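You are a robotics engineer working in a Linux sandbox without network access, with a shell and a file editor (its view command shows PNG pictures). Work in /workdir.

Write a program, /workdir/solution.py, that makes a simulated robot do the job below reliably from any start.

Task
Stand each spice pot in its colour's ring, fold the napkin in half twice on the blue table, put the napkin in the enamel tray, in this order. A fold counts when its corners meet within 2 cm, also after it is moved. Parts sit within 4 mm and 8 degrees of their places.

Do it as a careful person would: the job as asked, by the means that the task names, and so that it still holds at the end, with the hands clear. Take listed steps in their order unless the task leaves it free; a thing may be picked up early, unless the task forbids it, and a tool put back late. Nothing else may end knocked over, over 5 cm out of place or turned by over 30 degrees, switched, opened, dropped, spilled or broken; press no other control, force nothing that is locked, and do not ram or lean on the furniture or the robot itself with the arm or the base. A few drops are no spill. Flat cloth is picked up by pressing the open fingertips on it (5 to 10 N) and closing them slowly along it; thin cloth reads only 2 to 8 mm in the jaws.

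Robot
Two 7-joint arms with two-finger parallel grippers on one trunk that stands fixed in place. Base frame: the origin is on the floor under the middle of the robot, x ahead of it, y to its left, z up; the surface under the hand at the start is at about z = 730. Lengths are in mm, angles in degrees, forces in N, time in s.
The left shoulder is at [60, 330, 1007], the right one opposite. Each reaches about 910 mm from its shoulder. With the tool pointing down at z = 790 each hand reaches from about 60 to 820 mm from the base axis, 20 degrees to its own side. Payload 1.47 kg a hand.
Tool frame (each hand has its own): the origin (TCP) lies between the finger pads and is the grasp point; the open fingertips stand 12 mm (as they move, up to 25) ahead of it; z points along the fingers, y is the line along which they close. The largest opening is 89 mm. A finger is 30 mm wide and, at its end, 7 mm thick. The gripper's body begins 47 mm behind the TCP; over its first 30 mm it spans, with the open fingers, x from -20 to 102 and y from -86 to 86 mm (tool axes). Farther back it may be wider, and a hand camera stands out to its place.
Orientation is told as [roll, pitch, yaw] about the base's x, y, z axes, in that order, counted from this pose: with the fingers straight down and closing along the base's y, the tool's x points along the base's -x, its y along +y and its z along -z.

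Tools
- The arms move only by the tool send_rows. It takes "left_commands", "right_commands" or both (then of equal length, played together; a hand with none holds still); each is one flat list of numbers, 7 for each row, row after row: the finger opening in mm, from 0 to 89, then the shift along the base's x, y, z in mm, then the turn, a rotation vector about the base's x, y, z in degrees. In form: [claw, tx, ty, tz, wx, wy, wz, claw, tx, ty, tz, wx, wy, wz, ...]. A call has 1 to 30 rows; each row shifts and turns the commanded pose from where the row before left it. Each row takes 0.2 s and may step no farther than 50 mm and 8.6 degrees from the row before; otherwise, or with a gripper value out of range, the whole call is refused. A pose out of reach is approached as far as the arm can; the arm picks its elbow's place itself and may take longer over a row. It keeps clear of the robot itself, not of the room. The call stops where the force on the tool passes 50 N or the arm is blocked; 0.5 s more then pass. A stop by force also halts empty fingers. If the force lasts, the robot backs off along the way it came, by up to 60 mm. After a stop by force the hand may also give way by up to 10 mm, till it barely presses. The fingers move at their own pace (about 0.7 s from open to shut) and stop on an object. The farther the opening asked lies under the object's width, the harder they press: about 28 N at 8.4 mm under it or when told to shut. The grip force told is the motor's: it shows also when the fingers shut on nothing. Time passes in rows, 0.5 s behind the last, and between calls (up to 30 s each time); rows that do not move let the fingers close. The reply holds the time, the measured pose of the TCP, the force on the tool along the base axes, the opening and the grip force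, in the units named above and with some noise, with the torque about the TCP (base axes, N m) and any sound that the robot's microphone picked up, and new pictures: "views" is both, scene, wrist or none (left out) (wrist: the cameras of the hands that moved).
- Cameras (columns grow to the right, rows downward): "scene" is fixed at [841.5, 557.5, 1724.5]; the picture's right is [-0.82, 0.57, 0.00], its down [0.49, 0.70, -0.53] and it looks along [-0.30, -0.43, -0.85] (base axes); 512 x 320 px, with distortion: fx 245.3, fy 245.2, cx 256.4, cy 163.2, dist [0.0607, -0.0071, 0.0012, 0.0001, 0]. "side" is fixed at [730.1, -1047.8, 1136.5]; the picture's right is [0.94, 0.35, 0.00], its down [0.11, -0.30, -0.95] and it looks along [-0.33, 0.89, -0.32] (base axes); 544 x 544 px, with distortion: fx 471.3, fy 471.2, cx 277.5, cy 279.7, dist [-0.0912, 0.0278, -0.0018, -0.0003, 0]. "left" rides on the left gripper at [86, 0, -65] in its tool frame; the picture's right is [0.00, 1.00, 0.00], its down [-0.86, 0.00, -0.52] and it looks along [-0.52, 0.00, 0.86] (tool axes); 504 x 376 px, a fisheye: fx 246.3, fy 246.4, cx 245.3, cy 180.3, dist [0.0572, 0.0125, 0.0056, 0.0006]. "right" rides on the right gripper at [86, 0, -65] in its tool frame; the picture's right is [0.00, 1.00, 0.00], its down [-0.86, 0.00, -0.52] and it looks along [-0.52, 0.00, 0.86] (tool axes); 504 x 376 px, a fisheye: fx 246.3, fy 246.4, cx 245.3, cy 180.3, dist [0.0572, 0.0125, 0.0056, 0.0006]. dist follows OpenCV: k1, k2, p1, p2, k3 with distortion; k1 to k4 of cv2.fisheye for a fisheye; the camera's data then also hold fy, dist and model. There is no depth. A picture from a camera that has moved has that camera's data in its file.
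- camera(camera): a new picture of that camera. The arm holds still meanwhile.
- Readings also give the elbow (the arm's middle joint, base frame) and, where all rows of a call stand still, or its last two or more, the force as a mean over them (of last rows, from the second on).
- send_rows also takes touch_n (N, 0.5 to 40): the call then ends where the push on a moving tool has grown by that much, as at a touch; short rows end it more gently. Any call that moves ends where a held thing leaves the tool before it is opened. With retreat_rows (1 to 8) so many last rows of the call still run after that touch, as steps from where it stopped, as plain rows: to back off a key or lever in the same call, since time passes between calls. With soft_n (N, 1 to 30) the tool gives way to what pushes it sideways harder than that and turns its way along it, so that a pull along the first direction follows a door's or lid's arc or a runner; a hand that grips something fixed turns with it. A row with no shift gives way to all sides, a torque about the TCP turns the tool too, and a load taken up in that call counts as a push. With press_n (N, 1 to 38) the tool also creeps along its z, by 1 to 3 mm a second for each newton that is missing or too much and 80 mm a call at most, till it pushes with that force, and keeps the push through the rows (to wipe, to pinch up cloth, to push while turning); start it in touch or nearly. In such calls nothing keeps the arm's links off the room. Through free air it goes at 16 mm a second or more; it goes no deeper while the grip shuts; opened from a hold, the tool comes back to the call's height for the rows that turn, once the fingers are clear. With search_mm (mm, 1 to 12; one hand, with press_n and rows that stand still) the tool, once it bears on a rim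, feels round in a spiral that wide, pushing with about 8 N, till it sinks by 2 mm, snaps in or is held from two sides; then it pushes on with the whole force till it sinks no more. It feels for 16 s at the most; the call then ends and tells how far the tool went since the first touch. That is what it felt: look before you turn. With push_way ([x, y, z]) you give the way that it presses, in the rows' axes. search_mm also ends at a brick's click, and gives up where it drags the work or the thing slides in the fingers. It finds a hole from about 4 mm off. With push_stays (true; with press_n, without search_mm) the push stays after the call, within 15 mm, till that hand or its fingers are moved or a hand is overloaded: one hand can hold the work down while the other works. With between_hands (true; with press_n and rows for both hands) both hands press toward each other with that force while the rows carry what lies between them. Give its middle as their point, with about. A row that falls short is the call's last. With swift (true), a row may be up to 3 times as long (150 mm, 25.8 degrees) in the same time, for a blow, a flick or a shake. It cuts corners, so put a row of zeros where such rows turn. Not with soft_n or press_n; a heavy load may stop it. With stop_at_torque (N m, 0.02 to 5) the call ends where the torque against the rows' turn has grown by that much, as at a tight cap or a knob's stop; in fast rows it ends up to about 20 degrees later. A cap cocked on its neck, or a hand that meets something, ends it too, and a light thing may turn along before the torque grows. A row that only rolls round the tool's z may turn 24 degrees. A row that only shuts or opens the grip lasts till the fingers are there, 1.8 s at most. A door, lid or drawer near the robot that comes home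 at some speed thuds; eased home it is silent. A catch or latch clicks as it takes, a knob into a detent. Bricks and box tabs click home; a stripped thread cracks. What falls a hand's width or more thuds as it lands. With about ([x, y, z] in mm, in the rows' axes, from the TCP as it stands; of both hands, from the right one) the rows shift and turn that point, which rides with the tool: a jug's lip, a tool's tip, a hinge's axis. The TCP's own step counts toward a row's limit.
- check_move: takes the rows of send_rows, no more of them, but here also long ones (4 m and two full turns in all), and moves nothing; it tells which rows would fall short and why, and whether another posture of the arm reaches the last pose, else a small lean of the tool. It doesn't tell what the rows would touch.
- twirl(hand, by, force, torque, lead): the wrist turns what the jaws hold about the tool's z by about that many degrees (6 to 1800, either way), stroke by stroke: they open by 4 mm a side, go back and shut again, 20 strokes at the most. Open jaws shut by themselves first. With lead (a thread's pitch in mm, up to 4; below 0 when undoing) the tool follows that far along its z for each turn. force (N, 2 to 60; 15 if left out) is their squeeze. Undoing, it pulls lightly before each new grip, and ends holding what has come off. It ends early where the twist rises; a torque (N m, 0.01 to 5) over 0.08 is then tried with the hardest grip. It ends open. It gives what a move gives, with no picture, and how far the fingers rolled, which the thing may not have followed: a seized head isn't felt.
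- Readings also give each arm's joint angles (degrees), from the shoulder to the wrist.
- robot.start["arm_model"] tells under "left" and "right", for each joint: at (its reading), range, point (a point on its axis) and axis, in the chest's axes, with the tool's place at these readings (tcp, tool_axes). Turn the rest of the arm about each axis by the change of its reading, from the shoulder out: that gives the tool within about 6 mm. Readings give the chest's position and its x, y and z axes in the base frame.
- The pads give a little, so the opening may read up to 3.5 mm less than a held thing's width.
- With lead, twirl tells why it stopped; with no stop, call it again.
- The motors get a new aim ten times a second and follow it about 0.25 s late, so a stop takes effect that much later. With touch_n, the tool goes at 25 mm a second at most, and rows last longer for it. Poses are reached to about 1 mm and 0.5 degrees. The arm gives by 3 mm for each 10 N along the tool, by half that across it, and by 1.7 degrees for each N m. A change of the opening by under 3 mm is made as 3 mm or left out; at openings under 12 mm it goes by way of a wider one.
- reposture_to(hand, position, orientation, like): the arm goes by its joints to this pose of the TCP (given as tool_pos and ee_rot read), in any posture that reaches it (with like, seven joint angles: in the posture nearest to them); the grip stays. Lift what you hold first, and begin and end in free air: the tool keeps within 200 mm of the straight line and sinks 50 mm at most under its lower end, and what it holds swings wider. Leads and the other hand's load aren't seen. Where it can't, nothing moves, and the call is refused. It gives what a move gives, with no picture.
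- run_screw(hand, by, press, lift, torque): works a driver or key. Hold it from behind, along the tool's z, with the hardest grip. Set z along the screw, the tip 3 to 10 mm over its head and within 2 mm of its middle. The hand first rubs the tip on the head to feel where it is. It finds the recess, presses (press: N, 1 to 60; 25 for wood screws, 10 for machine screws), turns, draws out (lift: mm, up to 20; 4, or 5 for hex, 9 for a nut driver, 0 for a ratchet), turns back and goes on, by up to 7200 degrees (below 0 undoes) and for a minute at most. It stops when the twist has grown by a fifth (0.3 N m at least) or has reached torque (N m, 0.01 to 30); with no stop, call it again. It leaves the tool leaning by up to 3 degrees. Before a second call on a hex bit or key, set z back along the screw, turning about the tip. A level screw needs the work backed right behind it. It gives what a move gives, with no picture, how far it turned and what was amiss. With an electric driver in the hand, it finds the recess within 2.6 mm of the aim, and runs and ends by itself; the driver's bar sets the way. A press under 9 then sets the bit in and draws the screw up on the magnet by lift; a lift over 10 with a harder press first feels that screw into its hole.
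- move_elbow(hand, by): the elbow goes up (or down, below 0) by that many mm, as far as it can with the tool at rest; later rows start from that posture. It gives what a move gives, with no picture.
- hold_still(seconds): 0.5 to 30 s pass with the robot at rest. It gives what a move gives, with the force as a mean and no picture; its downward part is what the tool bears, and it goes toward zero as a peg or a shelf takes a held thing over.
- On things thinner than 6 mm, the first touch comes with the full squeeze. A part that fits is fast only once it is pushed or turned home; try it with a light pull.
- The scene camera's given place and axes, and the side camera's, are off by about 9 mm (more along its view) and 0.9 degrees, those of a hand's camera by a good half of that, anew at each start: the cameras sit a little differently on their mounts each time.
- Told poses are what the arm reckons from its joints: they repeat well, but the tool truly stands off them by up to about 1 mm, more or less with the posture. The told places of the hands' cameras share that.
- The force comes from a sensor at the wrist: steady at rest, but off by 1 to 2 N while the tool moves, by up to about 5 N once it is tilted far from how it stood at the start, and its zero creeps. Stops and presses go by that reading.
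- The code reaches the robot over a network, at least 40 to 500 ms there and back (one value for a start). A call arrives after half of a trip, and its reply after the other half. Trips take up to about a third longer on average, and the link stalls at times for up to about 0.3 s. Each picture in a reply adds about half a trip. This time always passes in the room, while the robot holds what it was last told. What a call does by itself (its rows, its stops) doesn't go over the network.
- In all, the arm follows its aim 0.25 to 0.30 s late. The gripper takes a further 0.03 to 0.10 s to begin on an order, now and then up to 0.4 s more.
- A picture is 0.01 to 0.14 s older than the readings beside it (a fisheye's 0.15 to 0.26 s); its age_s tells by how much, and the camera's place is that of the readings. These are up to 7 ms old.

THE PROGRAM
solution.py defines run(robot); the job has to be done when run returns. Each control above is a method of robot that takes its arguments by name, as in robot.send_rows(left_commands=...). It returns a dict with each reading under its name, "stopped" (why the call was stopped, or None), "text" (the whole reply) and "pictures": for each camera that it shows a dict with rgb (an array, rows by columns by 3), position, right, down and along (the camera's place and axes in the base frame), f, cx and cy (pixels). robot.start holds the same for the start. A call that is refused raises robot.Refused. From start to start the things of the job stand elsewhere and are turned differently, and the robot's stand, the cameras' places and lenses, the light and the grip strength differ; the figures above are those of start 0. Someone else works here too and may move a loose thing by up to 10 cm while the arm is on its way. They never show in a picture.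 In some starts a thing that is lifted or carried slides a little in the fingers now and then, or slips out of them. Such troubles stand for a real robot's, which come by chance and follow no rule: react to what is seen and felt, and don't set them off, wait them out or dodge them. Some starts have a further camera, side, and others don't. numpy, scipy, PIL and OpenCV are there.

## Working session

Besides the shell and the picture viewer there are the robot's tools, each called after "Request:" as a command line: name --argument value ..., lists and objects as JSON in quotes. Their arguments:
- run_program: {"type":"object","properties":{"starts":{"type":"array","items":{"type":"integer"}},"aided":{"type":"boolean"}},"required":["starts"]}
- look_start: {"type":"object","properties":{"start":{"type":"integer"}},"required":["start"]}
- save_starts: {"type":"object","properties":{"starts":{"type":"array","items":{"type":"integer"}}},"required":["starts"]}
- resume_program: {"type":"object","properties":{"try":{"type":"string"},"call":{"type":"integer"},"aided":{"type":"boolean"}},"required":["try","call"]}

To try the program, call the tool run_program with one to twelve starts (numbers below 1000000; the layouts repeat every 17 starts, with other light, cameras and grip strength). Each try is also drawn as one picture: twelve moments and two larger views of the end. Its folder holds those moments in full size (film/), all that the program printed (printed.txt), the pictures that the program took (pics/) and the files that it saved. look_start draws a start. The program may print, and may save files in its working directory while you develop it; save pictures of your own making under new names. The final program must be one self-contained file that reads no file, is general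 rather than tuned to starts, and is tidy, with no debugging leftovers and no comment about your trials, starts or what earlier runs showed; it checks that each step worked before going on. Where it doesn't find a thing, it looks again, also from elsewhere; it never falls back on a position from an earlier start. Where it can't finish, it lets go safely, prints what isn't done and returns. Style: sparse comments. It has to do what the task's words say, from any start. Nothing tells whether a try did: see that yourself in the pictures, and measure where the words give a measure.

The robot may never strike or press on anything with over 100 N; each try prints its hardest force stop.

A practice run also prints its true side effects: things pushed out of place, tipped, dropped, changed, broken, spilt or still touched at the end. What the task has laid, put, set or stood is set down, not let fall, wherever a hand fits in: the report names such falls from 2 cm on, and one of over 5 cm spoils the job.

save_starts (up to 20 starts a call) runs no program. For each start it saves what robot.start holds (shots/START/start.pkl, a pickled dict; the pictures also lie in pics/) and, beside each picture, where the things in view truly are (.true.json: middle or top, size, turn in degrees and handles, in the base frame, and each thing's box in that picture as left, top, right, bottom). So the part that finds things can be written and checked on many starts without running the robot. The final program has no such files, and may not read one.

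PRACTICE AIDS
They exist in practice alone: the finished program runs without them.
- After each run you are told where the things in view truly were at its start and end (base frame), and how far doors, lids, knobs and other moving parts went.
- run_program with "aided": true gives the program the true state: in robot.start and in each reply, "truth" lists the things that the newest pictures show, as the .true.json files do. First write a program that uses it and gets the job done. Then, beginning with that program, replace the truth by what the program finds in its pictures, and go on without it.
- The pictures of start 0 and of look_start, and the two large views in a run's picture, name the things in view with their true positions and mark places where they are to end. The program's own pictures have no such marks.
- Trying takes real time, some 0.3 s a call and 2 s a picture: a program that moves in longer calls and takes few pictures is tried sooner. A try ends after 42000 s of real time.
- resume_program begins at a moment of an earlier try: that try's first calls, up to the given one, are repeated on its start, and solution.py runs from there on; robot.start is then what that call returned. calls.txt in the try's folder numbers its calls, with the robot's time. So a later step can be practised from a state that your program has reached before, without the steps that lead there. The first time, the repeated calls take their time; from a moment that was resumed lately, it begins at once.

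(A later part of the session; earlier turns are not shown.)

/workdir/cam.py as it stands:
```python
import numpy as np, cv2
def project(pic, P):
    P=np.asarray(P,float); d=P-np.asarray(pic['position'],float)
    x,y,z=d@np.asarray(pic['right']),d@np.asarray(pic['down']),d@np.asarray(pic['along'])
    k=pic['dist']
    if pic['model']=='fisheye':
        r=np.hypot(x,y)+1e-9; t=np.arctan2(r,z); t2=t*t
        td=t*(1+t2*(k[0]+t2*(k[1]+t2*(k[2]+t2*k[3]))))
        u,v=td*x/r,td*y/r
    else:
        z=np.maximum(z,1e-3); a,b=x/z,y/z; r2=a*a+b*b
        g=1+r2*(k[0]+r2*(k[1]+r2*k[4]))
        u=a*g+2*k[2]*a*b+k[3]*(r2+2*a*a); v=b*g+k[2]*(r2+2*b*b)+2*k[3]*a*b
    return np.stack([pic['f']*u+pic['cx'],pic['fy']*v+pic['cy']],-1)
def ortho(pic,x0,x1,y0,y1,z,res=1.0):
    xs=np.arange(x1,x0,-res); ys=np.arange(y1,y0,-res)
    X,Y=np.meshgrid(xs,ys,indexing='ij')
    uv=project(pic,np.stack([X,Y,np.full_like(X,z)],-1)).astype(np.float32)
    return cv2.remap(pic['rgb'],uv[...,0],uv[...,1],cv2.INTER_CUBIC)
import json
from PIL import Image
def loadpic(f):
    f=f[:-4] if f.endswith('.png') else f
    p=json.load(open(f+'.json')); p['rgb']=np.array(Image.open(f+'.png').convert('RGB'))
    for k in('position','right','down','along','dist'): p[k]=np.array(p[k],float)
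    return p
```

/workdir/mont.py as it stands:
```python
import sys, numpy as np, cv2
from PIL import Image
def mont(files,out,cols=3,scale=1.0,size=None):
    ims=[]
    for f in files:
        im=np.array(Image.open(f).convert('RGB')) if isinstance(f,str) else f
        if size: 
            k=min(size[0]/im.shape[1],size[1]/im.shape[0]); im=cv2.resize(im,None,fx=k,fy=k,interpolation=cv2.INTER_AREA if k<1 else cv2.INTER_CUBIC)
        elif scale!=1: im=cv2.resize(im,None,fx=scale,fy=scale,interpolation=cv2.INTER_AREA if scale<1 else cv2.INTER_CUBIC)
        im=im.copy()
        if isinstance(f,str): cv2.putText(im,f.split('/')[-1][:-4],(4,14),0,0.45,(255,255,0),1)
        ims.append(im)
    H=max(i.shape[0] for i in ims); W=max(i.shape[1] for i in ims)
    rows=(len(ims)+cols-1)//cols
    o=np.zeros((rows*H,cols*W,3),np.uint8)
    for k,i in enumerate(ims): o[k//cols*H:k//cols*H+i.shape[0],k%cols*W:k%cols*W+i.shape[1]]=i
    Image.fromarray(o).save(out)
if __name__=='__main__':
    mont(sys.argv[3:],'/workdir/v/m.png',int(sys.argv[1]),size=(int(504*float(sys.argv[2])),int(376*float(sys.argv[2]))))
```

```bash
cd /workdir && cat cloth_driver.py spy.py xp.py; cat cl.sh last.sh oo.sh; ls runs | tail -12
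```

```text
import sys,os,traceback; sys.path.insert(0,'/workdir')
from spy import *
def watch(S,L):
    see=L.see_napkin; st=L.see_tray
    def sn(*a,**k):
        r=see(*a,**k); C=S.nap()
        if r and r.area>0.6: print('   ## err',(r.corners()-C[[np.linalg.norm(C[:,:2]-q,axis=1).argmin() for q in r.corners()],:2]).round().astype(int).tolist())
        return r
    def s2(*a,**k):
        r=st(*a,**k); t=S.T['linen tray']; print('   ## trayerr',L.tray.centre-t['top'][:2],round(wrap(L.tray.angle-t['yaw']),1)); return r
    L.see_napkin=sn; L.see_tray=s2
    P=[(0,3),(1,3),(2,3)]; ss=L.see_stack
    def s3(spot,inward,*a,**k):
        r=ss(spot,inward,*a,**k); C=np.array(S.T['napkin']['own_corners'])
        print('   ## true',f'#{S.n}',{i:[*(inward@(c[:2]-r[0])).round().astype(int).tolist(),int(c[2]-730)] for i,c in enumerate(C) if norm(c[:2]-r[0])<120}); return r
    L.see_stack=s3
    def after(name,pairs):
        f=getattr(L,name)
        def g(*a,**k):
            r=f(*a,**k)
            if name=='put_in': L.look(L.tray.centre,300)
            S.offs(pairs,name); return r
        setattr(L,name,g)
    after('fold_once',[(1,0),(2,3)]); after('fold_again',P); after('put_in',P)
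def run(robot):
    S=Spy(robot); g=Rig(S); e=Eyes(g); sp=Spices(g,e)
    try:
        sp.calibrate()
        L=Linen(g,e,sp.stand); watch(S,L); t=S.T['blue table']['top']; print('   ## true edges',t[0]-430,t[1]+640)
        L.fold_and_put_away(); S.offs([(0,3),(1,3),(2,3)],'home')
    except Exception: print('   ## Error',traceback.format_exc())
import sys,time,glob,json,numpy as np
src=''.join(open(f).read()+'\n\n' for f in sorted(glob.glob('/workdir/m[0-9]_*.py')))
exec(compile(src,'lib','exec'))
np.set_printoptions(precision=1,suppress=True,linewidth=200)
class Spy:
    def __init__(s,robot,path='log.txt'):
        s.r=robot; s.start=robot.start; s.Refused=robot.Refused; s.T={}; s.take(robot.start); sys.stdout=open(path,'w',buffering=1); s.n=0; s.t0=time.time(); s.k=0; s.watch=False; s.joints=False
    def take(s,r):
        for t in r.get('truth',[]): s.T[t['name']]=t
    def __getattr__(s,name):
        f=getattr(s.r,name)
        def call(**kw):
            t=time.time(); s.n+=1
            if s.watch and name=='send_rows': kw['views']='scene'
            try: r=f(**kw)
            except s.Refused as e: print(s.n,name,'REFUSED',str(e)[:200]); raise
            s.take(r)
            if r.get('pictures') and s.T and kw.get('views')!='scene':
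                s.k+=1; import pickle; pickle.dump({'pics':r['pictures'],'truth':dict(s.T),'n':s.n},open(f'shot{s.k:03d}.pkl','wb'))
            if 'left_tool_pos' in r:
                hs=[h for h in('left','right') if h+'_commands' in kw or kw.get('hand')==h]
                o=' '.join(f'{k}={v}' for k,v in kw.items() if k in('press_n','touch_n','search_mm'))
                print(s.n,name[:4],o,f"{time.time()-t:.0f}s t{r['t']:.0f}",(r['stopped'] or '')[:60],*[f"|{h[0]} {np.round(r[h+'_tool_pos']).astype(int)} y{r[h+'_ee_rot'][2]:.0f} F{np.round(r[h+'_contact_force']).astype(int)} gap{r[h+'_finger_gap']} g{r[h+'_gripper_force']:.0f}"+(f" q{np.round(r[h+'_joint angles']).astype(int)} e{r[h+'_elbow'][1]:.0f}" if name!='send_rows' or s.joints else '') for h in hs])
                for l in r['text'].split('\n'):
                    if not l.startswith(('stopped in','t:','left_','right_','chest','left joints','right joints')): print('     >',l[:200])
                if s.watch and name=='send_rows': print('      W',np.array(s.T['napkin']['own_corners']).astype(int).tolist())
            else: print(s.n,name,kw)
            return r
        return call
    def nap(s,tag=''):
        t=s.T['napkin']; C=np.array(t['own_corners']); D=np.linalg.norm(C[:,None]-C,axis=2)
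        print('   NAP',tag,f'#{s.n}',C.astype(int).tolist(),t['lies_open'],t['top_z'],'d',[int(D[a,b]) for a,b in((0,1),(1,2),(2,3),(3,0),(0,2),(1,3))]); return C
    def offs(s,pairs,tag=''):
        C=np.array(s.T['napkin']['own_corners']); print('   ## offs',tag,f'#{s.n}',[(C[a]-C[b]).round().astype(int).tolist() for a,b in pairs],'max',round(np.linalg.norm(C[:,None]-C,axis=2).max()))
def variant(vs):
    k=int(open('/workdir/q.txt').read()); open('/workdir/q.txt','w').write(str(k+1)); v=vs[k%len(vs)]; print('   ## variant',v); return v
def shot(g,c,z=1060):
    g.rest('right'); g.rise(['left']); g.grip(['left'],88); a=0 if c[0]<480 else 130
    if not g.swing('left',at(np.array(c)+way(a)*150,z),facing(a)): print('   ## look failed')
    return g.robot.camera(camera='left')['pictures']['left']
def ttray(S):
    t=S.T['linen tray']; return Tray(t['top'][:2],t['yaw']-360*(t['yaw']>90))
from spy import *
class X:
    def __init__(s,robot):
        s.S=Spy(robot); s.g=Rig(s.S); s.cl=Cloth(s.g); s.e=Eyes(s.g); s.S.camera(camera='scene'); s.P=[(0,3),(1,3),(2,3)]
    def C(s): return np.array(s.S.T['napkin']['own_corners'])
    def note(s,tag,wrist=False):
        s.S.camera(camera='scene'); C=s.C(); t=s.S.T['napkin']
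        print('   ##',tag,'c3',C[3].astype(int).tolist(),[(C[a]-C[b]).astype(int).tolist() for a,b in s.P],'max',round(np.linalg.norm(C[:,None]-C,axis=2).max()) if len(s.P)>2 else '','top',t['top_z'],'gaps',s.g.gap('left'),s.g.gap('right'))
        if wrist:
            for h in HANDS: s.S.camera(camera=h)
    def look(s,c,d=300):
        g=s.g; g.rest('right'); g.rise(['left']); g.grip(['left'],88); return s.e.look('left',at(c,TABLE),d,-g.bearing('left',c),26)
    def mounts(s,name):
        import re
        L=[np.array(m.split(),float) for m in re.findall(r'## cal \d+ \[([^\]]*)\]',open(f'/workdir/runs/{name}/log.txt').read())]
        s.e.mount={'right':L[-2],'left':L[-1]}
    def nap(s,d=300,z=732):
        t=s.S.T; c=np.array(t['napkin']['centre'][:2]); xn=t['blue table']['top'][0]-430; tr=ttray(s.S); v=s.look(c,d); st=np.array(t['spice stand']['centre'][:2])
        if tr.inset(c)>0: return find_napkin(v,c,220,lambda P:tr.inset(P)>3,738,0.5)
        return find_napkin(v,c,260,lambda P:(P[...,0]>xn+4)&(tr.inset(P)<-3)&(np.linalg.norm(P-st,axis=-1)>85))
    def scoop(s,ends,inward,deep,force,step,side=14,rise=0,pace=6,out=11,slide=0):
        rig,cl=s.g,s.cl; along=unit(ends[0]-ends[1]); pins=[end-SIDE[h]*side*along+deep*inward for h,end in zip(HANDS,ends)]
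        angles,opening=[heading(along),heading(-along)],deep+out
        def pose(k,width):
            st=step-np.interp(width,[14,(deep+14)/2,deep-4],[0,rise,0]); lean=np.degrees(np.arcsin(st/(max(width,16)+7)))
            return tips(pins[k]-inward*(width/2+slide*(opening-width)),step-st/2,angles[k],width,lean,heading(inward))
        cl.hover([p-inward*opening/2 for p in pins],angles,opening)
        rig.move({h:[(pose(k,opening)[0]+UP*(731+d),pose(k,opening)[1],opening) for d in (40,3)] for k,h in enumerate(HANDS)})
        if force>10: rig.rows({h:[[opening,*STILL]]*3 for h in HANDS},press_n=8)
        rig.rows({h:[[opening,*STILL]]*4 for h in HANDS},press_n=force)
        widths=np.linspace(opening,16,int(round((opening-16)/pace))+1); rows={h:[] for h in HANDS}
        for k,hand in enumerate(HANDS):
            for wide,narrow in zip(widths,widths[1:]):
                (p,R,_),(q,Q,_)=pose(k,wide),pose(k,narrow); rows[hand].append([narrow,*(q-p),*Rotation.from_matrix(Q@R.T).as_rotvec(degrees=True)])
            drift=(pose(k,10)[0]-pose(k,16)[0])*[1,1,0]; rows[hand]+=[[0,*drift,0,0,0]]*2+[[0,*STILL]]*6
        rig.rows(rows,press_n=force)
        rig.rows({h:[[0,0,0,1.8*force/9,0,0,0]]*4+[[0,*STILL]]*3 for h in HANDS})
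    def over(s,h,spot,closing):
        g=s.g; out=g.bearing(h,spot); a=out+wrap(heading(closing)+90-out,180)
        g.rise([h],850); assert g.swing(h,*tips(spot,840,a)[:2]); return a
    def jog(s,h,fence,inward,start,shift,floor,step,force=8):
        g=s.g; a=s.over(h,fence+inward*start/2,inward)
        def pose(w): return tips(fence+inward*w/2,floor+step/2,a,w,np.degrees(np.arcsin(step/(w+7))),heading(inward))
        g.move({h:[(pose(start)[0]+UP*d,pose(start)[1],start) for d in (40,4)]})
        g.rows({h:[[start,*STILL]]*5},press_n=force); ws=np.linspace(start,start-shift,int(max(shift//3.2,1))+1)
        g.rows({h:[[b,*(pose(b)[0]-pose(a_)[0]),*Rotation.from_matrix(pose(b)[1]@pose(a_)[1].T).as_rotvec(degrees=True)] for a_,b in zip(ws,ws[1:])]+[[ws[-1],*STILL]]*4},press_n=force)
        g.rows({h:[[ws[-1],0,0,dz,0,0,0] for dz in (10,30,30)]})
    def nudge(s,h,spot,closing,shift,floor,wide=46,force=8,lift=6,unforce=8):
        g=s.g; a=s.over(h,spot,closing)
        g.move({h:[tips(spot,floor+z,a,wide) for z in (40,4)]}); g.rows({h:[[wide,*STILL]]*4},press_n=force)
        ws=np.linspace(wide,16,6); g.rows({h:[[b,0,0,reach_of_tips(b)-reach_of_tips(a_),0,0,0] for a_,b in zip(ws,ws[1:])]+[[0,*STILL]]*8},press_n=force)
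        g.rows({h:[[0,0,0,1.8,0,0,0]]*4+[[0,*STILL]]*3}); s.note('  pinched')
        g.move({h:[tips(spot,floor+lift,a),tips(spot+shift,floor+lift,a),tips(spot+shift,floor+1,a)]},step=8); s.note('  moved')
        g.rows({h:[[0,*STILL]]*3},press_n=unforce); ws=[0,*np.linspace(12,wide,7)]
        g.rows({h:[[b,0,0,reach_of_tips(b)-reach_of_tips(a_),0,0,0] for a_,b in zip(ws,ws[1:])]+[[wide,*STILL]]*3},press_n=unforce)
        g.rows({h:[[wide,0,0,dz,0,0,0] for dz in (10,30,30)]})
    def pinch2(s,spots,angles,wide,force,floor=734,pace=6):
        g,cl=s.g,s.cl; cl.hover(spots,angles,wide)
        g.move({h:[tips(p,floor+z,a,wide) for z in (40,4)] for h,p,a in zip(HANDS,spots,angles)})
        if force>10: g.rows({h:[[wide,*STILL]]*3 for h in HANDS},press_n=8)
        g.rows({h:[[wide,*STILL]]*4 for h in HANDS},press_n=force)
        ws=np.linspace(wide,16,int((wide-16)/pace)+1); g.rows({h:[[b,0,0,reach_of_tips(b)-reach_of_tips(a_),0,0,0] for a_,b in zip(ws,ws[1:])]+[[0,*STILL]]*8 for h in HANDS},press_n=force)
        g.rows({h:[[0,0,0,1.8*force/9,0,0,0]]*4+[[0,*STILL]]*3 for h in HANDS})
    def unpinch(s,wide,force=8,d=(0,0)):
        g=s.g; g.rows({h:[[0,*STILL]]*3 for h in HANDS},press_n=force); ws=[0,*np.linspace(14,wide,int((wide-14)/6)+1)]
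        g.rows({h:[[b,*(np.array(d)*(b-a_)/2),reach_of_tips(b)-reach_of_tips(a_),0,0,0] for a_,b in zip(ws,ws[1:])]+[[wide,*STILL]]*3 for h in HANDS},press_n=force)
        g.rows({h:[[wide,0,0,dz,0,0,0] for dz in (10,30,30)] for h in HANDS})
n=${2:-$(./last.sh | sed 's/_start.*//; s/.*runs.//')}; for d in runs/${n}_start*; do echo "== ${d##*/}"; grep -E "${1:-## (napkin|hems|stack|true #|offs|Err|TROUBLE)|Trouble|Error|REFUSED|>}" $d/log.txt | sed 's/   ## //; s/np.float64//g; s/, /,/g; s/  */ /g' | cut -c1-150; done
ls -d /workdir/runs/* | tail -1
n=$(./last.sh | sed 's/_start.*//'); for d in ${n}_start*; do echo "== ${d##*/}"; grep -E "${1:-NAP (hang|free)|span|gaps|>|REF|Error|##}" $d/log.txt | cut -c1-170; done
085_start9
086_start15
087_start15
088_start15
089_start15
090_start15
091_start15
092_start9
093_start15
093_start2
093_start4
093_start9
```

```bash
cd /workdir && tail -60 runs/093_start2/log.txt | cut -c1-220
```

```text
132 send  10s t258  |l [540 155 757] y-89 F[0 0 1] gap2.0 g21 |r [ 545 -153  758] y91 F[0 0 0] gap2.0 g21
133 send  7s t260  |l [507 156 809] y-89 F[0 0 0] gap2.0 g21 |r [ 512 -152  809] y91 F[ 0 -1  1] gap2.0 g20
134 send touch_n=2 7s t261 stopped in row 4 (right hand): the force on the tool changed |l [508 162 809] y-89 F[ 0 -1  0] gap2.0 g21 |r [ 511 -159  808] y91 F[0 1 0] gap2.0 g21
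135 send  14s t264  |l [311 163 790] y-89 F[0 0 0] gap2.0 g21 |r [ 318 -155  791] y91 F[0 0 1] gap2.0 g21
136 send  9s t266  |l [302 164 762] y-89 F[ 0 -1  3] gap2.0 g21 |r [ 307 -154  760] y91 F[0 1 1] gap2.0 g21
137 send  8s t268  |l [290 164 760] y-89 F[0 0 0] gap24.0 g0 |r [ 296 -154  762] y91 F[0 0 1] gap23.6 g0
138 send  7s t271  |l [328 165 759] y-89 F[0 0 0] gap24.0 g0 |r [ 332 -153  759] y91 F[0 0 1] gap23.6 g0
139 send press_n=8 7s t273  |l [328 164 757] y-89 F[-1  0  8] gap24.0 g0 |r [ 333 -153  757] y91 F[-1 -2  9] gap24.0 g1
140 send press_n=8 22s t278  |l [302 163 747] y-89 F[ 1  2 10] gap79.6 g4 |r [ 307 -153  747] y91 F[ 1 -1  8] gap79.2 g2
141 send  6s t279 stopped in row 3 (left hand): the held thing left the tool;  |l [300 164 821] y-89 F[0 0 0] gap77.5 g0 |r [ 306 -154  822] y91 F[0 0 1] gap78.0 g0
142 send  1s t280  |r [ 305 -154  880] y91 F[0 0 0] gap78.0 g0
143 repo  2s t283  |r [ 331 -399 1000] y90 F[0 0 1] gap78.0 g0 q[-15 -40   1 146   0  74  75] e-291
144 send  1s t284  |l [299 163 881] y-89 F[0 0 0] gap77.5 g0
145 send  1s t286  |l [299 164 881] y-89 F[0 0 0] gap87.6 g0
146 send  1s t286  |l [300 164 889] y-89 F[-1  0  0] gap87.6 g0
147 repo  2s t289  |l [208 146 890] y180 F[0 0 0] gap87.6 g0 q[ 60 -55   2 174 -14  55  69] e511
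148 send  1s t290  |l [208 145 865] y-180 F[-1  0  0] gap87.6 g0
149 camera {'camera': 'left'}
   ## stack [236.5 191.6] [250.6 178.2] [14.  13.4] 0.36
   ## true #149 {0: [1, 3, 1], 1: [13, 19, 15]}
150 repo  3s t294  |l [251 163 846] y62 F[0 0 0] gap87.6 g0 q[ 42 -35  -1 170  -1  44 -77] e414
151 send  2s t295  |l [251 163 760] y62 F[0 0 0] gap45.6 g0
152 send press_n=8 6s t297  |l [251 162 754] y62 F[-3  0 10] gap46.4 g2
153 send press_n=8 12s t300  |l [245 165 756] y62 F[ 2 -1  8] gap26.8 g1
154 send  5s t301  |l [242 167 873] y62 F[0 0 0] gap26.4 g0
155 send  1s t302  |l [242 168 879] y62 F[0 0 0] gap26.4 g0
156 send  2s t304  |l [242 168 879] y62 F[0 0 0] gap88.0 g0
157 send  1s t305  |l [241 168 890] y62 F[0 0 0] gap88.0 g0
158 repo  3s t309  |l [214 151 890] y179 F[0 0 0] gap88.0 g0 q[ 55 -44   2 167  -9  59  61] e467
159 send  1s t310  |l [214 152 872] y179 F[0 0 1] gap88.0 g0
160 camera {'camera': 'left'}
   ## stack [234.3 195.5] [234.  182.4] [-0.4 13.1] 0.36
   ## true #160 {0: [0, 7, 1], 1: [2, 18, 17]}
161 repo  1s t312  |l [253 178 847] y179 F[0 0 0] gap88.0 g0 q[ 37 -37   0 171   2  46  35] e412
162 send  1s t314  |l [256 174 771] y178 F[-5 -1 26] gap34.4 g1
163 send press_n=8 2s t315  |l [254 177 772] y178 F[-1 -1  9] gap34.0 g0
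164 send press_n=8 6s t318  |l [254 185 772] y178 F[-2 -2  8] gap17.2 g0
165 send  3s t320  |l [253 186 889] y178 F[0 0 0] gap17.6 g0
166 send  1s t321  |l [253 186 889] y178 F[0 0 0] gap87.6 g0
167 repo  1s t323  |l [212 156 891] y179 F[0 0 0] gap87.6 g0 q[ 55 -46   2 167  -9  60  60] e472
168 send  1s t324  |l [212 156 872] y179 F[0 0 0] gap87.6 g0
169 camera {'camera': 'left'}
   ## stack [234.1 195.5] [234.1 182.6] [-0.1 13. ] 0.36
   ## true #169 {0: [0, 7, 1], 1: [2, 18, 17]}
170 repo  1s t326  |l [252 178 847] y180 F[0 0 0] gap87.6 g0 q[ 37 -38   0 171   2  46  35] e412
171 send  1s t328 stopped in row 3 (left hand): the force on the tool passed i |l [252 176 772] y180 F[0 0 0] gap33.5 g0
     > stops so far: 1, the hardest at 192 N
   ## Error Traceback (most recent call last):
  File "solution.py", line 30, in run
    L.fold_and_put_away(); S.offs([(0,3),(1,3),(2,3)],'home')
    ~~~~~~~~~~~~~~~~~~~^^
  File "lib", line 1472, in fold_and_put_away
  File "solution.py", line 20, in g
    r=f(*a,**k)
  File "lib", line 1447, in fold_once
  File "lib", line 1429, in align
  File "lib", line 1208, in jog
  File "lib", line 78, in need
spy.Trouble: a hand could not get over the napkin
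```

```bash
cd /workdir && for s in 4 9; do echo == $s; tail -28 runs/093_start$s/log.txt | cut -c1-220; done; cat m4_spices.py
```

```text
== 4
   ## stack [235.6 271.7] [258.7 270.8] [23.1  1. ] 0.36
   ## true #155 {0: [2, 3, 1], 1: [27, 0, 12]}
156 repo  3s t308  |l [259 253 846] y88 F[0 0 0] gap87.6 g0 q[ 22 -49   0 177  -1  51 -70] e401
157 send  2s t309  |l [258 253 761] y88 F[0 0 0] gap43.7 g0
158 send press_n=8 5s t311  |l [260 252 754] y88 F[-2  1  9] gap44.8 g2
159 send press_n=8 18s t315  |l [249 253 756] y88 F[2 0 9] gap17.1 g1
160 send  10s t317  |l [243 253 872] y88 F[0 0 0] gap16.8 g0
161 send  1s t318  |l [244 254 881] y88 F[0 0 0] gap16.8 g0
162 send  1s t320  |l [244 254 880] y88 F[0 0 0] gap87.6 g0
163 send  1s t321  |l [244 254 890] y88 F[0 0 0] gap87.6 g0
164 repo  2s t324  |l [241 227 890] y179 F[0 0 0] gap87.6 g0 q[ 33 -46   1 166  -4  67  35] e424
165 send  1s t325  |l [240 228 878] y179 F[0 0 0] gap87.6 g0
166 camera {'camera': 'left'}
   ## stack [216.1 269.8] [234.1 270.7] [18.  -0.9] 0.35
   ## true #166 {0: [1, 4, 1], 1: [23, -1, 10]}
   ## Error Traceback (most recent call last):
  File "solution.py", line 30, in run
    L.fold_and_put_away(); S.offs([(0,3),(1,3),(2,3)],'home')
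    ~~~~~~~~~~~~~~~~~~~^^
  File "lib", line 1472, in fold_and_put_away
  File "solution.py", line 20, in g
    r=f(*a,**k)
  File "lib", line 1447, in fold_once
  File "lib", line 1429, in align
  File "lib", line 1208, in jog
  File "lib", line 78, in need
spy.Trouble: a hand could not get over the napkin

== 9
142 send  4s t255  |l [282 322 762] y-88 F[0 0 0] gap24.0 g0 |r [290   9 762] y92 F[0 0 0] gap23.5 g0
143 send  10s t260  |l [320 322 759] y-88 F[0 0 0] gap24.0 g0 |r [328  10 758] y92 F[0 0 0] gap23.5 g0
144 send press_n=8 5s t261  |l [321 322 757] y-89 F[-1  0  5] gap24.0 g0 |r [330  12 757] y92 F[-2 -2 10] gap24.0 g0
145 send press_n=8 22s t266  |l [293 321 748] y-89 F[0 1 6] gap77.2 g2 |r [304  11 747] y91 F[2 0 8] gap78.8 g2
146 send  5s t267 stopped in row 3 (right hand): the held thing left the tool; |l [292 322 826] y-89 F[0 0 0] gap76.3 g0 |r [301   9 821] y92 F[0 0 0] gap77.7 g0
147 send  1s t268  |r [301   8 880] y92 F[0 0 0] gap77.7 g0
148 repo  2s t271  |r [ 330 -401 1000] y90 F[0 0 0] gap77.7 g0 q[-15 -40   0 146   0  74  75] e-291
149 send  1s t272  |l [292 322 880] y-89 F[0 0 0] gap76.3 g0
150 send  1s t273  |l [292 322 880] y-89 F[0 0 0] gap87.6 g0
151 send  1s t274  |l [293 322 890] y-89 F[0 0 0] gap87.6 g0
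152 repo  2s t277  |l [250 303 890] y180 F[0 0 0] gap87.6 g0 q[  9 -53   0 169  -1  69   9] e363
153 send  1s t278  |l [250 302 879] y180 F[0 0 0] gap87.6 g0
154 camera {'camera': 'left'}
   ## stack [238.4 342. ] [252.5 336.7] [14.1  5.4] 0.36
   ## true #154 {0: [2, 3, 1], 1: [16, 9, 10]}
   ## Error Traceback (most recent call last):
  File "solution.py", line 30, in run
    L.fold_and_put_away(); S.offs([(0,3),(1,3),(2,3)],'home')
    ~~~~~~~~~~~~~~~~~~~^^
  File "lib", line 1472, in fold_and_put_away
  File "solution.py", line 20, in g
    r=f(*a,**k)
  File "lib", line 1447, in fold_once
  File "lib", line 1429, in align
  File "lib", line 1208, in jog
  File "lib", line 78, in need
spy.Trouble: a hand could not get over the napkin

GRIP = POT_HEIGHT - 10
SURVEY = [(430, -250), (700, -250), (700, -580), (400, -580), (430, 50), (700, 50)]


class Spices:
    """The right hand stands the pots in their rings."""

    def __init__(self, rig, eyes):
        self.rig, self.eyes = rig, eyes
        self.stand, self.colours, self.filled, self.spots = None, None, set(), {}

    def sight_stand(self):
        for spot in SURVEY:
            view = self.eyes.look("right", at(spot, TABLE), 360)
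            found = view and empty_stand(view)
            if found:
                self.stand, self.colours = found
                return
        raise Trouble("the spice stand was not found")

    def views_of_stand(self, hand, looks):
        views = filter(None, (self.eyes.look(hand, at(self.stand, RING_TOP), *look) for look in looks))
        return [(view, found[0]) for view in views if (found := empty_stand(view))]

    def calibrate(self):
        """Finds the stand, and from several views of it how the cameras truly sit on the hands."""
        rig, eyes = self.rig, self.eyes
        for _ in range(3):
            rig.rest("left")
            self.sight_stand()
            seen = self.views_of_stand("right", [(300, -50, 28), (190, -125, 17), (190, -35, 17), (190, 55, 17),
                                                 (210, 135, 17), (300, 40, 5)])
            if len(seen) < 3:
                continue
            eyes.mount["right"], self.stand, misfit = calibrate(*zip(*seen))
            print("   ## cal", len(seen), eyes.mount["right"], self.stand, misfit)
            rig.rest("right")
            seen = self.views_of_stand("left", [(330, 0, 5), (260, 0, 25), (330, -70, 19), (330, 70, 19)])
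            if misfit < 0.8 and seen:
                eyes.mount["left"], _, misfit = calibrate(*zip(*seen), fixed=self.stand)
                print("   ## cal", len(seen), eyes.mount["left"], misfit)
                if misfit < 1.5:
                    return rig.rest("left")
        raise Trouble("the cameras could not be checked against the spice stand")

    def track_stand(self, view, colour=None):
        """Notes the stand's pose; tells whether the view shows it."""
        pose = view and find_stand(view, self.colours, self.filled)
        if pose is not None:
            weights = [(c not in self.filled) * (1 + (c == colour)) for c in self.colours]
            self.stand = settle_stand(view, pose, np.array(weights))
        print("   ## stand", self.stand, pose)
        return pose is not None

    def seek_stand(self):
        need(any(self.track_stand(self.eyes.look("right", at(spot, TABLE), 330)) for spot in [self.stand, *SURVEY]),
             "the spice stand was not found again")

    def ring(self, colour):
        return rings_at(self.stand)[self.colours.index(colour)]

    def loose(self, spot):
        return norm(spot - self.stand[:2]) > STAND + 8 and self.eyes.room(spot, small=90) > 0

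    def survey(self):
        """Views of the whole of the right hand's part of the table."""
        views = list(filter(None, (self.eyes.look("right", at(spot, TABLE), 360) for spot in SURVEY)))
        for view in views:
            self.eyes.chart(view)
        return views

    def approach(self, colour):
        """The heading and lean of the hand that leave its fingers most room round this pot."""
        spot, out = self.spots[colour], self.rig.bearing("right", self.spots[colour])
        choices = []
        for twist in range(-90, 91, 15):
            fingers = spot + np.array([[x, y] for x in (-15, 0, 15) for y in (-36, -25, 25, 36)]) @ [way(out + twist), way(out + twist + 90)]
            room = min(self.room(fingers, colour), 18)
            choices += [(abs(twist) / 30 + abs(lean) / 3 - room, out + twist, lean) for lean in (0, 10, 20, 30, 40)]
        for _, angle, lean in sorted(choices):
            if self.rig.flies("right", at(spot, TABLE + GRIP), facing(angle, lean)):
                return angle, lean
        raise Trouble(f"the {colour} pot is out of reach")

    def room(self, places, colour):
        """How far these places are from the other pots and from all large things."""
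        others = [np.linalg.norm(places - spot, axis=-1).min() - POT_RADIUS for c, spot in self.spots.items() if c != colour]
        return min([self.eyes.room(places, small=70).min(), *others])

    def holds(self):
        return 25 < self.rig.gap("right") < 33

    def let_go(self, opening=40):
        self.rig.grip(["right"], opening)
        self.rig.rise(["right"], HIGH)
        self.rig.grip(["right"], OPEN)

    def lift(self, colour):
        self.rig.grip(["right"], 20)
        need(self.holds() and self.rig.rise(["right"], HIGH) and self.holds(), f"the {colour} pot is not in the fingers")

    def take(self, colour):
        """Picks the upright pot up; gives the hand's lean."""
        rig = self.rig
        for _ in range(4):
            angle, lean = self.approach(colour)
            guess, axes = self.spots[colour], facing(angle, lean)
            need(rig.fly("right", at(guess - 30 * way(angle), TABLE + 130), axes), f"the hand could not get over the {colour} pot")
            view = self.eyes.view("right")
            score, centre = find_pot(view, colour, self.loose)
            print("   ## pot", colour, round(score, 2), centre, round(find_pot(view, colour, self.loose, lying=True)[0], 2), angle, lean)
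            need(score > max(0.45, find_pot(view, colour, self.loose, lying=True)[0]), f"the {colour} pot does not stand there")
            self.spots[colour] = spot = settle_pot(view, centre, UP)[:2]
            if norm(spot - guess) > 12:
                continue
            rig.move({"right": [(at(spot, TABLE + z), axes, 48) for z in (115, 90)]})
            if rig.go("right", at(spot, TABLE + GRIP), touch_n=4):
                score, centre = match_pot(self.eyes.view("right"), colour, at(spot, TABLE + POT_HEIGHT / 2), UP, 10)
                print("   ## between", round(score, 2), round(norm(centre[:2] - spot), 1))
                if score > 0.12 and norm(centre[:2] - spot) < 5.5:
                    self.lift(colour)
                    return lean
            self.let_go(48)
        raise Trouble(f"the {colour} pot could not be picked up")

    def carry(self, place, angle, lean):
        """Takes the held pot over `place`, the wrist turning through its middle."""
        rig, here = self.rig, self.rig.place("right")
        middle = (here[:2] + place[:2]) / 2
        twists = [wrap(a - rig.bearing("right", p)) for a, p in ((heading(rig.axes("right")[:, 0]), here), (angle, place))]
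        moved = rig.move({"right": [(at(middle, HIGH), facing(rig.bearing("right", middle) + np.mean(twists), lean)),
                                    (at(place, HIGH), facing(angle, lean))]}, step=30)
        need(moved and self.holds(), "a pot was lost on its way")

    def lower(self, place):
        """Lowers the held pot till it bears; tells how far above `place` the hand then is."""
        rig = self.rig
        rig.go("right", place + 80 * UP, step=25)
        rig.go("right", place - 7 * UP, touch_n=3)
        need(self.holds(), "a pot slipped from the fingers")
        return rig.place("right")[2] - place[2]

    def seated(self, colour, view):
        score, off = match_cap(view, colour, self.ring(colour), SEAT, 12)
        print("   ## seated", round(score, 2), round(off, 1))
        return score > 0.5 and off < 5.5

    def put(self, colour, lean):
        rig = self.rig
        for _ in range(4):
            ring, out = self.ring(colour), rig.bearing("right", self.stand)
            angle = out + wrap(heading(ring - self.stand[:2]) + 90 - out, 180) * (colour != self.colours[0])
            self.carry(ring - (55 - lean) * way(angle), angle, lean)
            if not self.track_stand(self.eyes.view("right"), colour):
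                self.seek_stand()
            elif norm(self.ring(colour) - ring) < 10:
                early = self.lower(at(self.ring(colour), SEAT + GRIP))
                print("   ## depth", early)
                if early > 4:
                    self.wiggle()
                    print("   ## wiggled", rig.place("right")[2] - SEAT - GRIP)
                if early > -5:
                    self.let_go()
                    need(self.seated(colour, self.eyes.view("right")), f"the {colour} pot does not stand in its ring")
                    return
                rig.rise(["right"], HIGH)
        raise Trouble(f"the {colour} pot did not go into its ring")

    def wiggle(self):
        """The pot bears early: on the rim, or on the floor because it has slid in the fingers. This seats it either way."""
        loop = np.vstack([[0, 0], 1.8 * circle(8), [1.8, 0], [0, 0]])
        rows = [[20, *step, 0, 0, 0, 0] for step in np.diff(loop, axis=0)]
        self.rig.rows({"right": rows + [[20, *STILL]] * 8}, press_n=6, push_way=[0, 0, -1])

    def hints(self, colour):
        """Places where a strayed pot may be, the likeliest first."""
        if colour in self.spots:
            yield self.spots.pop(colour)
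        fits = [find_pot(view, colour, self.loose, lying) for view in self.survey() for lying in (False, True)]
        score, centre = max(fits, key=lambda fit: fit[0])
        print("   ## hint", round(score, 2), centre)
        if score > 0.3:
            yield centre[:2]
        self.seek_stand()
        yield self.stand[:2]

    def locate(self, colour):
        """The middle and axis of a pot that may lie anyhow."""
        for hint in self.hints(colour):
            views = list(filter(None, (self.eyes.look("right", at(hint, TABLE + 20), 220, twist, 26) for twist in (-70, 70))))
            spots = [s for view in views[:1] for s in pot_spots(view, colour, TABLE + 35) if norm(s - hint) < 110]
            fits = [fit_pot(views, colour, spot) for spot in spots[:4]]
            score, centre, axis = max(fits, key=lambda fit: fit[0], default=(0, None, None))
            print("   ## located", colour, round(score, 2), centre, np.round(axis, 2).tolist() if spots else None, len(views))
            if score > 0.5:
                return centre, axis
        raise Trouble(f"the {colour} pot was not found")

    def elbow_room(self, spot, angle, colour):
        """The room for standing up a pot that lies here along `angle`; none where the wrist could not do it."""
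        out = spot - self.rig.arm["right"].shoulder[:2]
        if not 340 < norm(out) < 580 or abs(wrap(angle - heading(out) - 90, 180)) > 22:
            return 0
        return min(self.room(spot + np.arange(-100, 101, 25)[:, None] * way(angle), colour), 100)

    def bench(self, colour):
        """A free place and heading for a pot to lie."""
        shoulder = self.rig.arm["right"].shoulder[:2]
        choices = [(shoulder + radius * way(out), out + 90 + twist) for radius in (470, 420, 520, 380, 550)
                   for out in range(-40, 76, 5) for twist in (0, -12, 12)]
        return max(choices, key=lambda choice: self.elbow_room(*choice, colour))

    def shift(self, colour, centre, axis):
        """Takes a pot as it lies and sets it down at a free place: upright if it nearly is, else flat."""
        rig, rise = self.rig, np.degrees(np.arcsin(axis[2]))
        hold = centre + axis * 18 * axis[2]
        choices = sorted((abs(roll) + lean, sign, lean, roll) for sign in (1, -1) for lean in (0, 10, 20, 30, 40)
                         for roll in (0, 10, -10, 20, -20))
        for _, sign, lean, roll in choices:
            axes, last = turn(roll * axis) @ facing(heading(sign * axis), lean), lean + sign * (90 * (rise > 50) - rise)
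            place = hold - axes[:, 2] * (13 + abs(roll) / 3 + lean / 6) * norm(axis[:2])
            if -12 < last < 55 and rig.flies("right", place, axes):
                break
        else:
            raise Trouble(f"the {colour} pot lies out of reach")
        need(rig.fly("right", place + 85 * UP, axes), f"the hand could not get over the {colour} pot")
        rig.go("right", place + 60 * UP, opening=44)
        if not rig.go("right", place, touch_n=4):
            need(rig.place("right")[2] < place[2] + 7, f"the fingers did not get round the {colour} pot")
            rig.go("right", rig.place("right") + 2 * UP)
        offset = (centre - rig.place("right")) @ axes
        self.lift(colour)
        spot, angle = self.bench(colour)
        twist = wrap(heading(sign * axis) - rig.bearing("right", centre))
        angle = rig.bearing("right", spot) if rise > 50 else angle - 180 * (twist < 0)
        place = at(spot, TABLE + (POT_HEIGHT / 2 if rise > 50 else POT_RADIUS)) - facing(angle, last) @ offset
        self.carry(place, angle, last)
        self.lower(place)
        self.let_go()
        self.spots[colour] = spot

    def stand_up(self, colour, centre, axis):
        """Takes a lying pot by its cap end and rolls it upright."""
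        rig, ends = self.rig, []
        for end in (at(unit(axis[:2]), 0), -at(unit(axis[:2]), 0)):
            need(rig.fly("right", at(centre + 45 * end, TABLE + 85), facing(heading(end))), f"the hand could not get over the {colour} pot")
            view = self.eyes.view("right")
            score, seen = match_pot(view, colour, at(centre, TABLE + POT_RADIUS), end, 10)
            need(score > 0.3, f"the {colour} pot has rolled away")
            seen = settle_pot(view, seen, end)
            ends.append((holes(view, seen, end), heading(end), seen))
        print("   ## ends", ends)
        _, angle, _ = max(ends)
        hold = (ends[0][2] + ends[1][2])[:2] / 2 + 16 * way(angle)

        def pose(z, lean, opening=None):
            return at(hold, TABLE + z) - 17.5 * facing(angle, lean)[:, 2], facing(angle, lean), opening

        need(rig.fly("right", *pose(75, -20)[:2]) and rig.move({"right": [pose(55, -20, 46)]}), f"the hand could not get over the {colour} pot")
        rig.move({"right": [pose(POT_RADIUS, -20)]}, touch_n=4)
        rig.grip(["right"], 20)
        rolled = self.holds() and rig.move({"right": [pose(40, -20), pose(58, 10), pose(60, 40), pose(58, 70)]}, step=12)
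        rig.move({"right": [(rig.place("right") - (21 if rolled else 3) * UP,)]}, touch_n=3)
        rig.grip(["right"], 50)
        rig.move({"right": [(rig.place("right") + 50 * UP,), (at(hold, HIGH), facing(angle, 30)), (at(hold, HIGH), facing(angle), OPEN)]}, step=25)
        self.spots[colour] = hold

    def recover(self, colour):
        """Finds a strayed pot and leaves it upright on the table; tells whether it stands in its ring after all."""
        for _ in range(6):
            centre, axis = self.locate(colour)
            height = centre[2] - TABLE
            if axis[2] > 0.93 and norm(centre[:2] - self.ring(colour)) < 6 and height < 47:
                return True
            if axis[2] > 0.93 and self.loose(centre[:2]) and height < 35:
                self.spots[colour] = centre[:2]
                return False
            if axis[2] < 0.25 and height < 22 and self.elbow_room(centre[:2], heading(axis), colour) > 55:
                self.stand_up(colour, centre, axis)
            else:
                self.shift(colour, centre, axis)
        raise Trouble(f"the {colour} pot could not be stood up")

    def unload(self, colour):
        """Leaves the hand empty and high."""
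        if self.holds():
            self.rig.rise(["right"], HIGH)
            self.rig.go("right", at(self.bench(colour)[0], HIGH), step=30)
            self.rig.go("right", at(self.rig.place("right"), TABLE + 20), touch_n=3)
        self.let_go(max(self.rig.claw["right"], 40))

    def stand_pots(self):
        self.calibrate()
        views = self.survey()
        for colour in COLOURS:
            score, centre = max((find_pot(view, colour, self.loose) for view in views), key=lambda fit: fit[0])
            if score > 0.3:
                self.spots[colour] = centre[:2]
        todo, tries = sorted(COLOURS, key=lambda c: c != self.colours[0]), dict.fromkeys(COLOURS, 0)
        while todo:
            colour = todo.pop(0)
            print("   ## ---", colour)
            tries[colour] += 1
            try:
                if not ((tries[colour] > 1 or colour not in self.spots) and self.recover(colour)):
                    lean = self.take(colour)
                    del self.spots[colour]
                    self.put(colour, lean)
                self.filled.add(colour)
            except Trouble as trouble:
                print("   ## TROUBLE", trouble)
                self.unload(colour)
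                if tries[colour] < 6:
                    todo.insert(0 if tries[colour] < 3 else len(todo), colour)
        need(len(self.filled) == len(COLOURS), "not in their rings: " + ", ".join(c for c in COLOURS if c not in self.filled))
```

```bash
cd /workdir && cat wr.py t17.py; ls runs/093_start2 runs/093_start2/pics | head -80; grep -n "## " runs/093_start2/log.txt | cut -c1-160 | tail -32
```

```text
import glob,sys,subprocess,cv2,numpy as np
from mont import mont
from PIL import Image
d=subprocess.check_output('./last.sh',shell=True).decode().strip()
n=int(sys.argv[1]); cols=int(sys.argv[2]) if len(sys.argv)>2 else 4
fs=sorted(glob.glob(d+'/pics/*left.png')+glob.glob(d+'/pics/*right.png'),key=lambda f:(int(f.split('/')[-1].split('_')[0]),f))[-n:]
ims=[]
for f in fs:
    im=np.array(Image.open(f).convert('RGB'))[60:340,105:385].copy(); cv2.putText(im,f.split('/')[-1][:-4],(5,15),0,0.5,(255,255,0),1); ims.append(im)
mont(ims,'v/w.png',cols)
from ds import *
from cam import ortho
# ortho montage of left-hand overview shots from call number n0 on
pat=sys.argv[1]; half=float(sys.argv[2]); px=int(sys.argv[3]); cols=int(sys.argv[4]); last=int(sys.argv[5]); ims=[]
for r in sorted(glob.glob(pat)):
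    L=[]
    for f in sorted(glob.glob(r+'/shot*.pkl')):
        d=pickle.load(open(f,'rb')); T=d['truth']
        for h,p in d['pics'].items():
            if h not in HANDS or p['position'][2]<930 or 'napkin' not in T: continue
            C=np.array(T['napkin']['own_corners']); c=np.array(T['napkin']['centre'])
            if L and np.abs(C-L[-1][0]).max()<2: continue
            im=ortho(p,c[0]-half,c[0]+half,c[1]-half,c[1]+half,732,2*half/px).copy()
            for i,q in enumerate(C):
                u=(int((c[1]+half-q[1])*px/2/half),int((c[0]+half-q[0])*px/2/half)); cv2.circle(im,u,2,(0,255,0),-1); cv2.putText(im,str(i),(u[0]+3,u[1]),0,0.4,(0,255,0),1)
            cv2.putText(im,f"{r.split('/')[-1]} #{d['n']}",(5,15),0,0.5,(255,255,0),1); L.append((C,im))
    ims+=[i for _,i in L[-last:]]
mont(ims,'v/m.png',cols)
runs/093_start2:
calls.txt
film
film.png
log.txt
pics
printed.txt
shot001.pkl
shot002.pkl
shot003.pkl
shot004.pkl
shot005.pkl
shot006.pkl
shot007.pkl
shot008.pkl
shot009.pkl
shot010.pkl
shot011.pkl
shot012.pkl
shot013.pkl
shot014.pkl
shot015.pkl
shot016.pkl
shot017.pkl
shot018.pkl
shot019.pkl
shot020.pkl
shot021.pkl
shot022.pkl
shot023.pkl
shot024.pkl
shot025.pkl
shot026.pkl
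shot027.pkl
solution.py

runs/093_start2/pics:
000_left.json
000_left.png
000_right.json
000_right.png
000_scene.json
000_scene.png
000_side.json
000_side.png
004_right.json
004_right.png
007_right.json
007_right.png
010_right.json
010_right.png
015_right.json
015_right.png
020_right.json
020_right.png
024_right.json
024_right.png
027_right.json
027_right.png
031_left.json
031_left.png
033_left.json
033_left.png
035_left.json
035_left.png
038_left.json
038_left.png
042_left.json
042_left.png
045_left.json
045_left.png
047_left.json
047_left.png
049_left.json
049_left.png
052_left.json
052_left.png
054_left.json
054_left.png
067_left.json
43:   ## tray fit 0.77
44:   ## tray [525.  130.2] -102.22084018303559
45:   ## trayerr [1.  1.2] -0.2
46:   ## plan 210 485 [420.   0.]
52:   ## tray fit 0.81
53:   ## tray [522.6 128.6] -102.18771425671946
64:   ## tray fit 0.88
65:   ## tray [351.1 308.7] -180.43187895406697
66:   ## trayerr [ 1.1 -0.3] -0.4
67:   ## in tray [[105.0, 112.0], [122.0, -84.0]]
90:   ## napkin 0.85 True [[316, 188], [587, 152], [612, -183], [277, -138]]
92:   ## err [[-1, -2], [47, 13], [-1, -5], [-1, 1]]
95:   ## tray fit 0.76
96:   ## tray [349.6 308.9] -180.59818608747332
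107:   ## tray fit 0.93
108:   ## tray [352.1 323.5] -180.57427786603964
109:   ## trayerr [2.1 0.5] -0.6
112:   ## napkin 0.85 True [[320, 192], [587, 152], [611, -183], [277, -137]]
114:   ## err [[2, 0], [47, 13], [-2, -5], [-1, 2]]
115:   ## edge [[319.0, 192.0], [276.0, -136.0]] [[349.0, 174.0], [310.0, -128.0]] [-8, -8]
138:   ## napkin 0.94 True [[252, 168], [580, 152], [578, -174], [251, -167]]
140:   ## err [[4, -1], [0, 0], [-3, -1], [1, 3]]
155:   ## napkin 0.96 True [[249, 170], [582, 167], [587, -164], [255, -162]]
157:   ## err [[6, -2], [2, -1], [-1, -1], [3, 3]]
158:   ## hems [[14.0, 12.1], [3.8, 13.9], [7.1, 5.4], [17.2, 4.0]]
183:   ## stack [236.5 191.6] [250.6 178.2] [14.  13.4] 0.36
184:   ## true #149 {0: [1, 3, 1], 1: [13, 19, 15]}
196:   ## stack [234.3 195.5] [234.  182.4] [-0.4 13.1] 0.36
197:   ## true #160 {0: [0, 7, 1], 1: [2, 18, 17]}
207:   ## stack [234.1 195.5] [234.1 182.6] [-0.1 13. ] 0.36
208:   ## true #169 {0: [0, 7, 1], 1: [2, 18, 17]}
212:   ## Error Traceback (most recent call last):
```

```bash
cd /workdir && python3 -c "
from PIL import Image
import glob
fs=sorted(glob.glob('runs/093_start2/pics/*_left.png'))[-3:]+sorted(glob.glob('runs/093_start4/pics/*_left.png'))[-2:]+sorted(glob.glob('runs/093_start9/pics/*_left.png'))[-1:]
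print(fs)
W=Image.new('RGB',(3*500,2*400))
for i,f in enumerate(fs):
    im=Image.open(f).convert('RGB').crop((145,40,345,200)).resize((500,400),Image.BICUBIC); W.paste(im,(500*(i%3),400*(i//3)))
W.save('v/w.png')
"
```

```text
['runs/093_start2/pics/181_left.png', 'runs/093_start2/pics/194_left.png', 'runs/093_start2/pics/203_left.png', 'runs/093_start4/pics/189_left.png', 'runs/093_start4/pics/202_left.png', 'runs/093_start9/pics/185_left.png']
```

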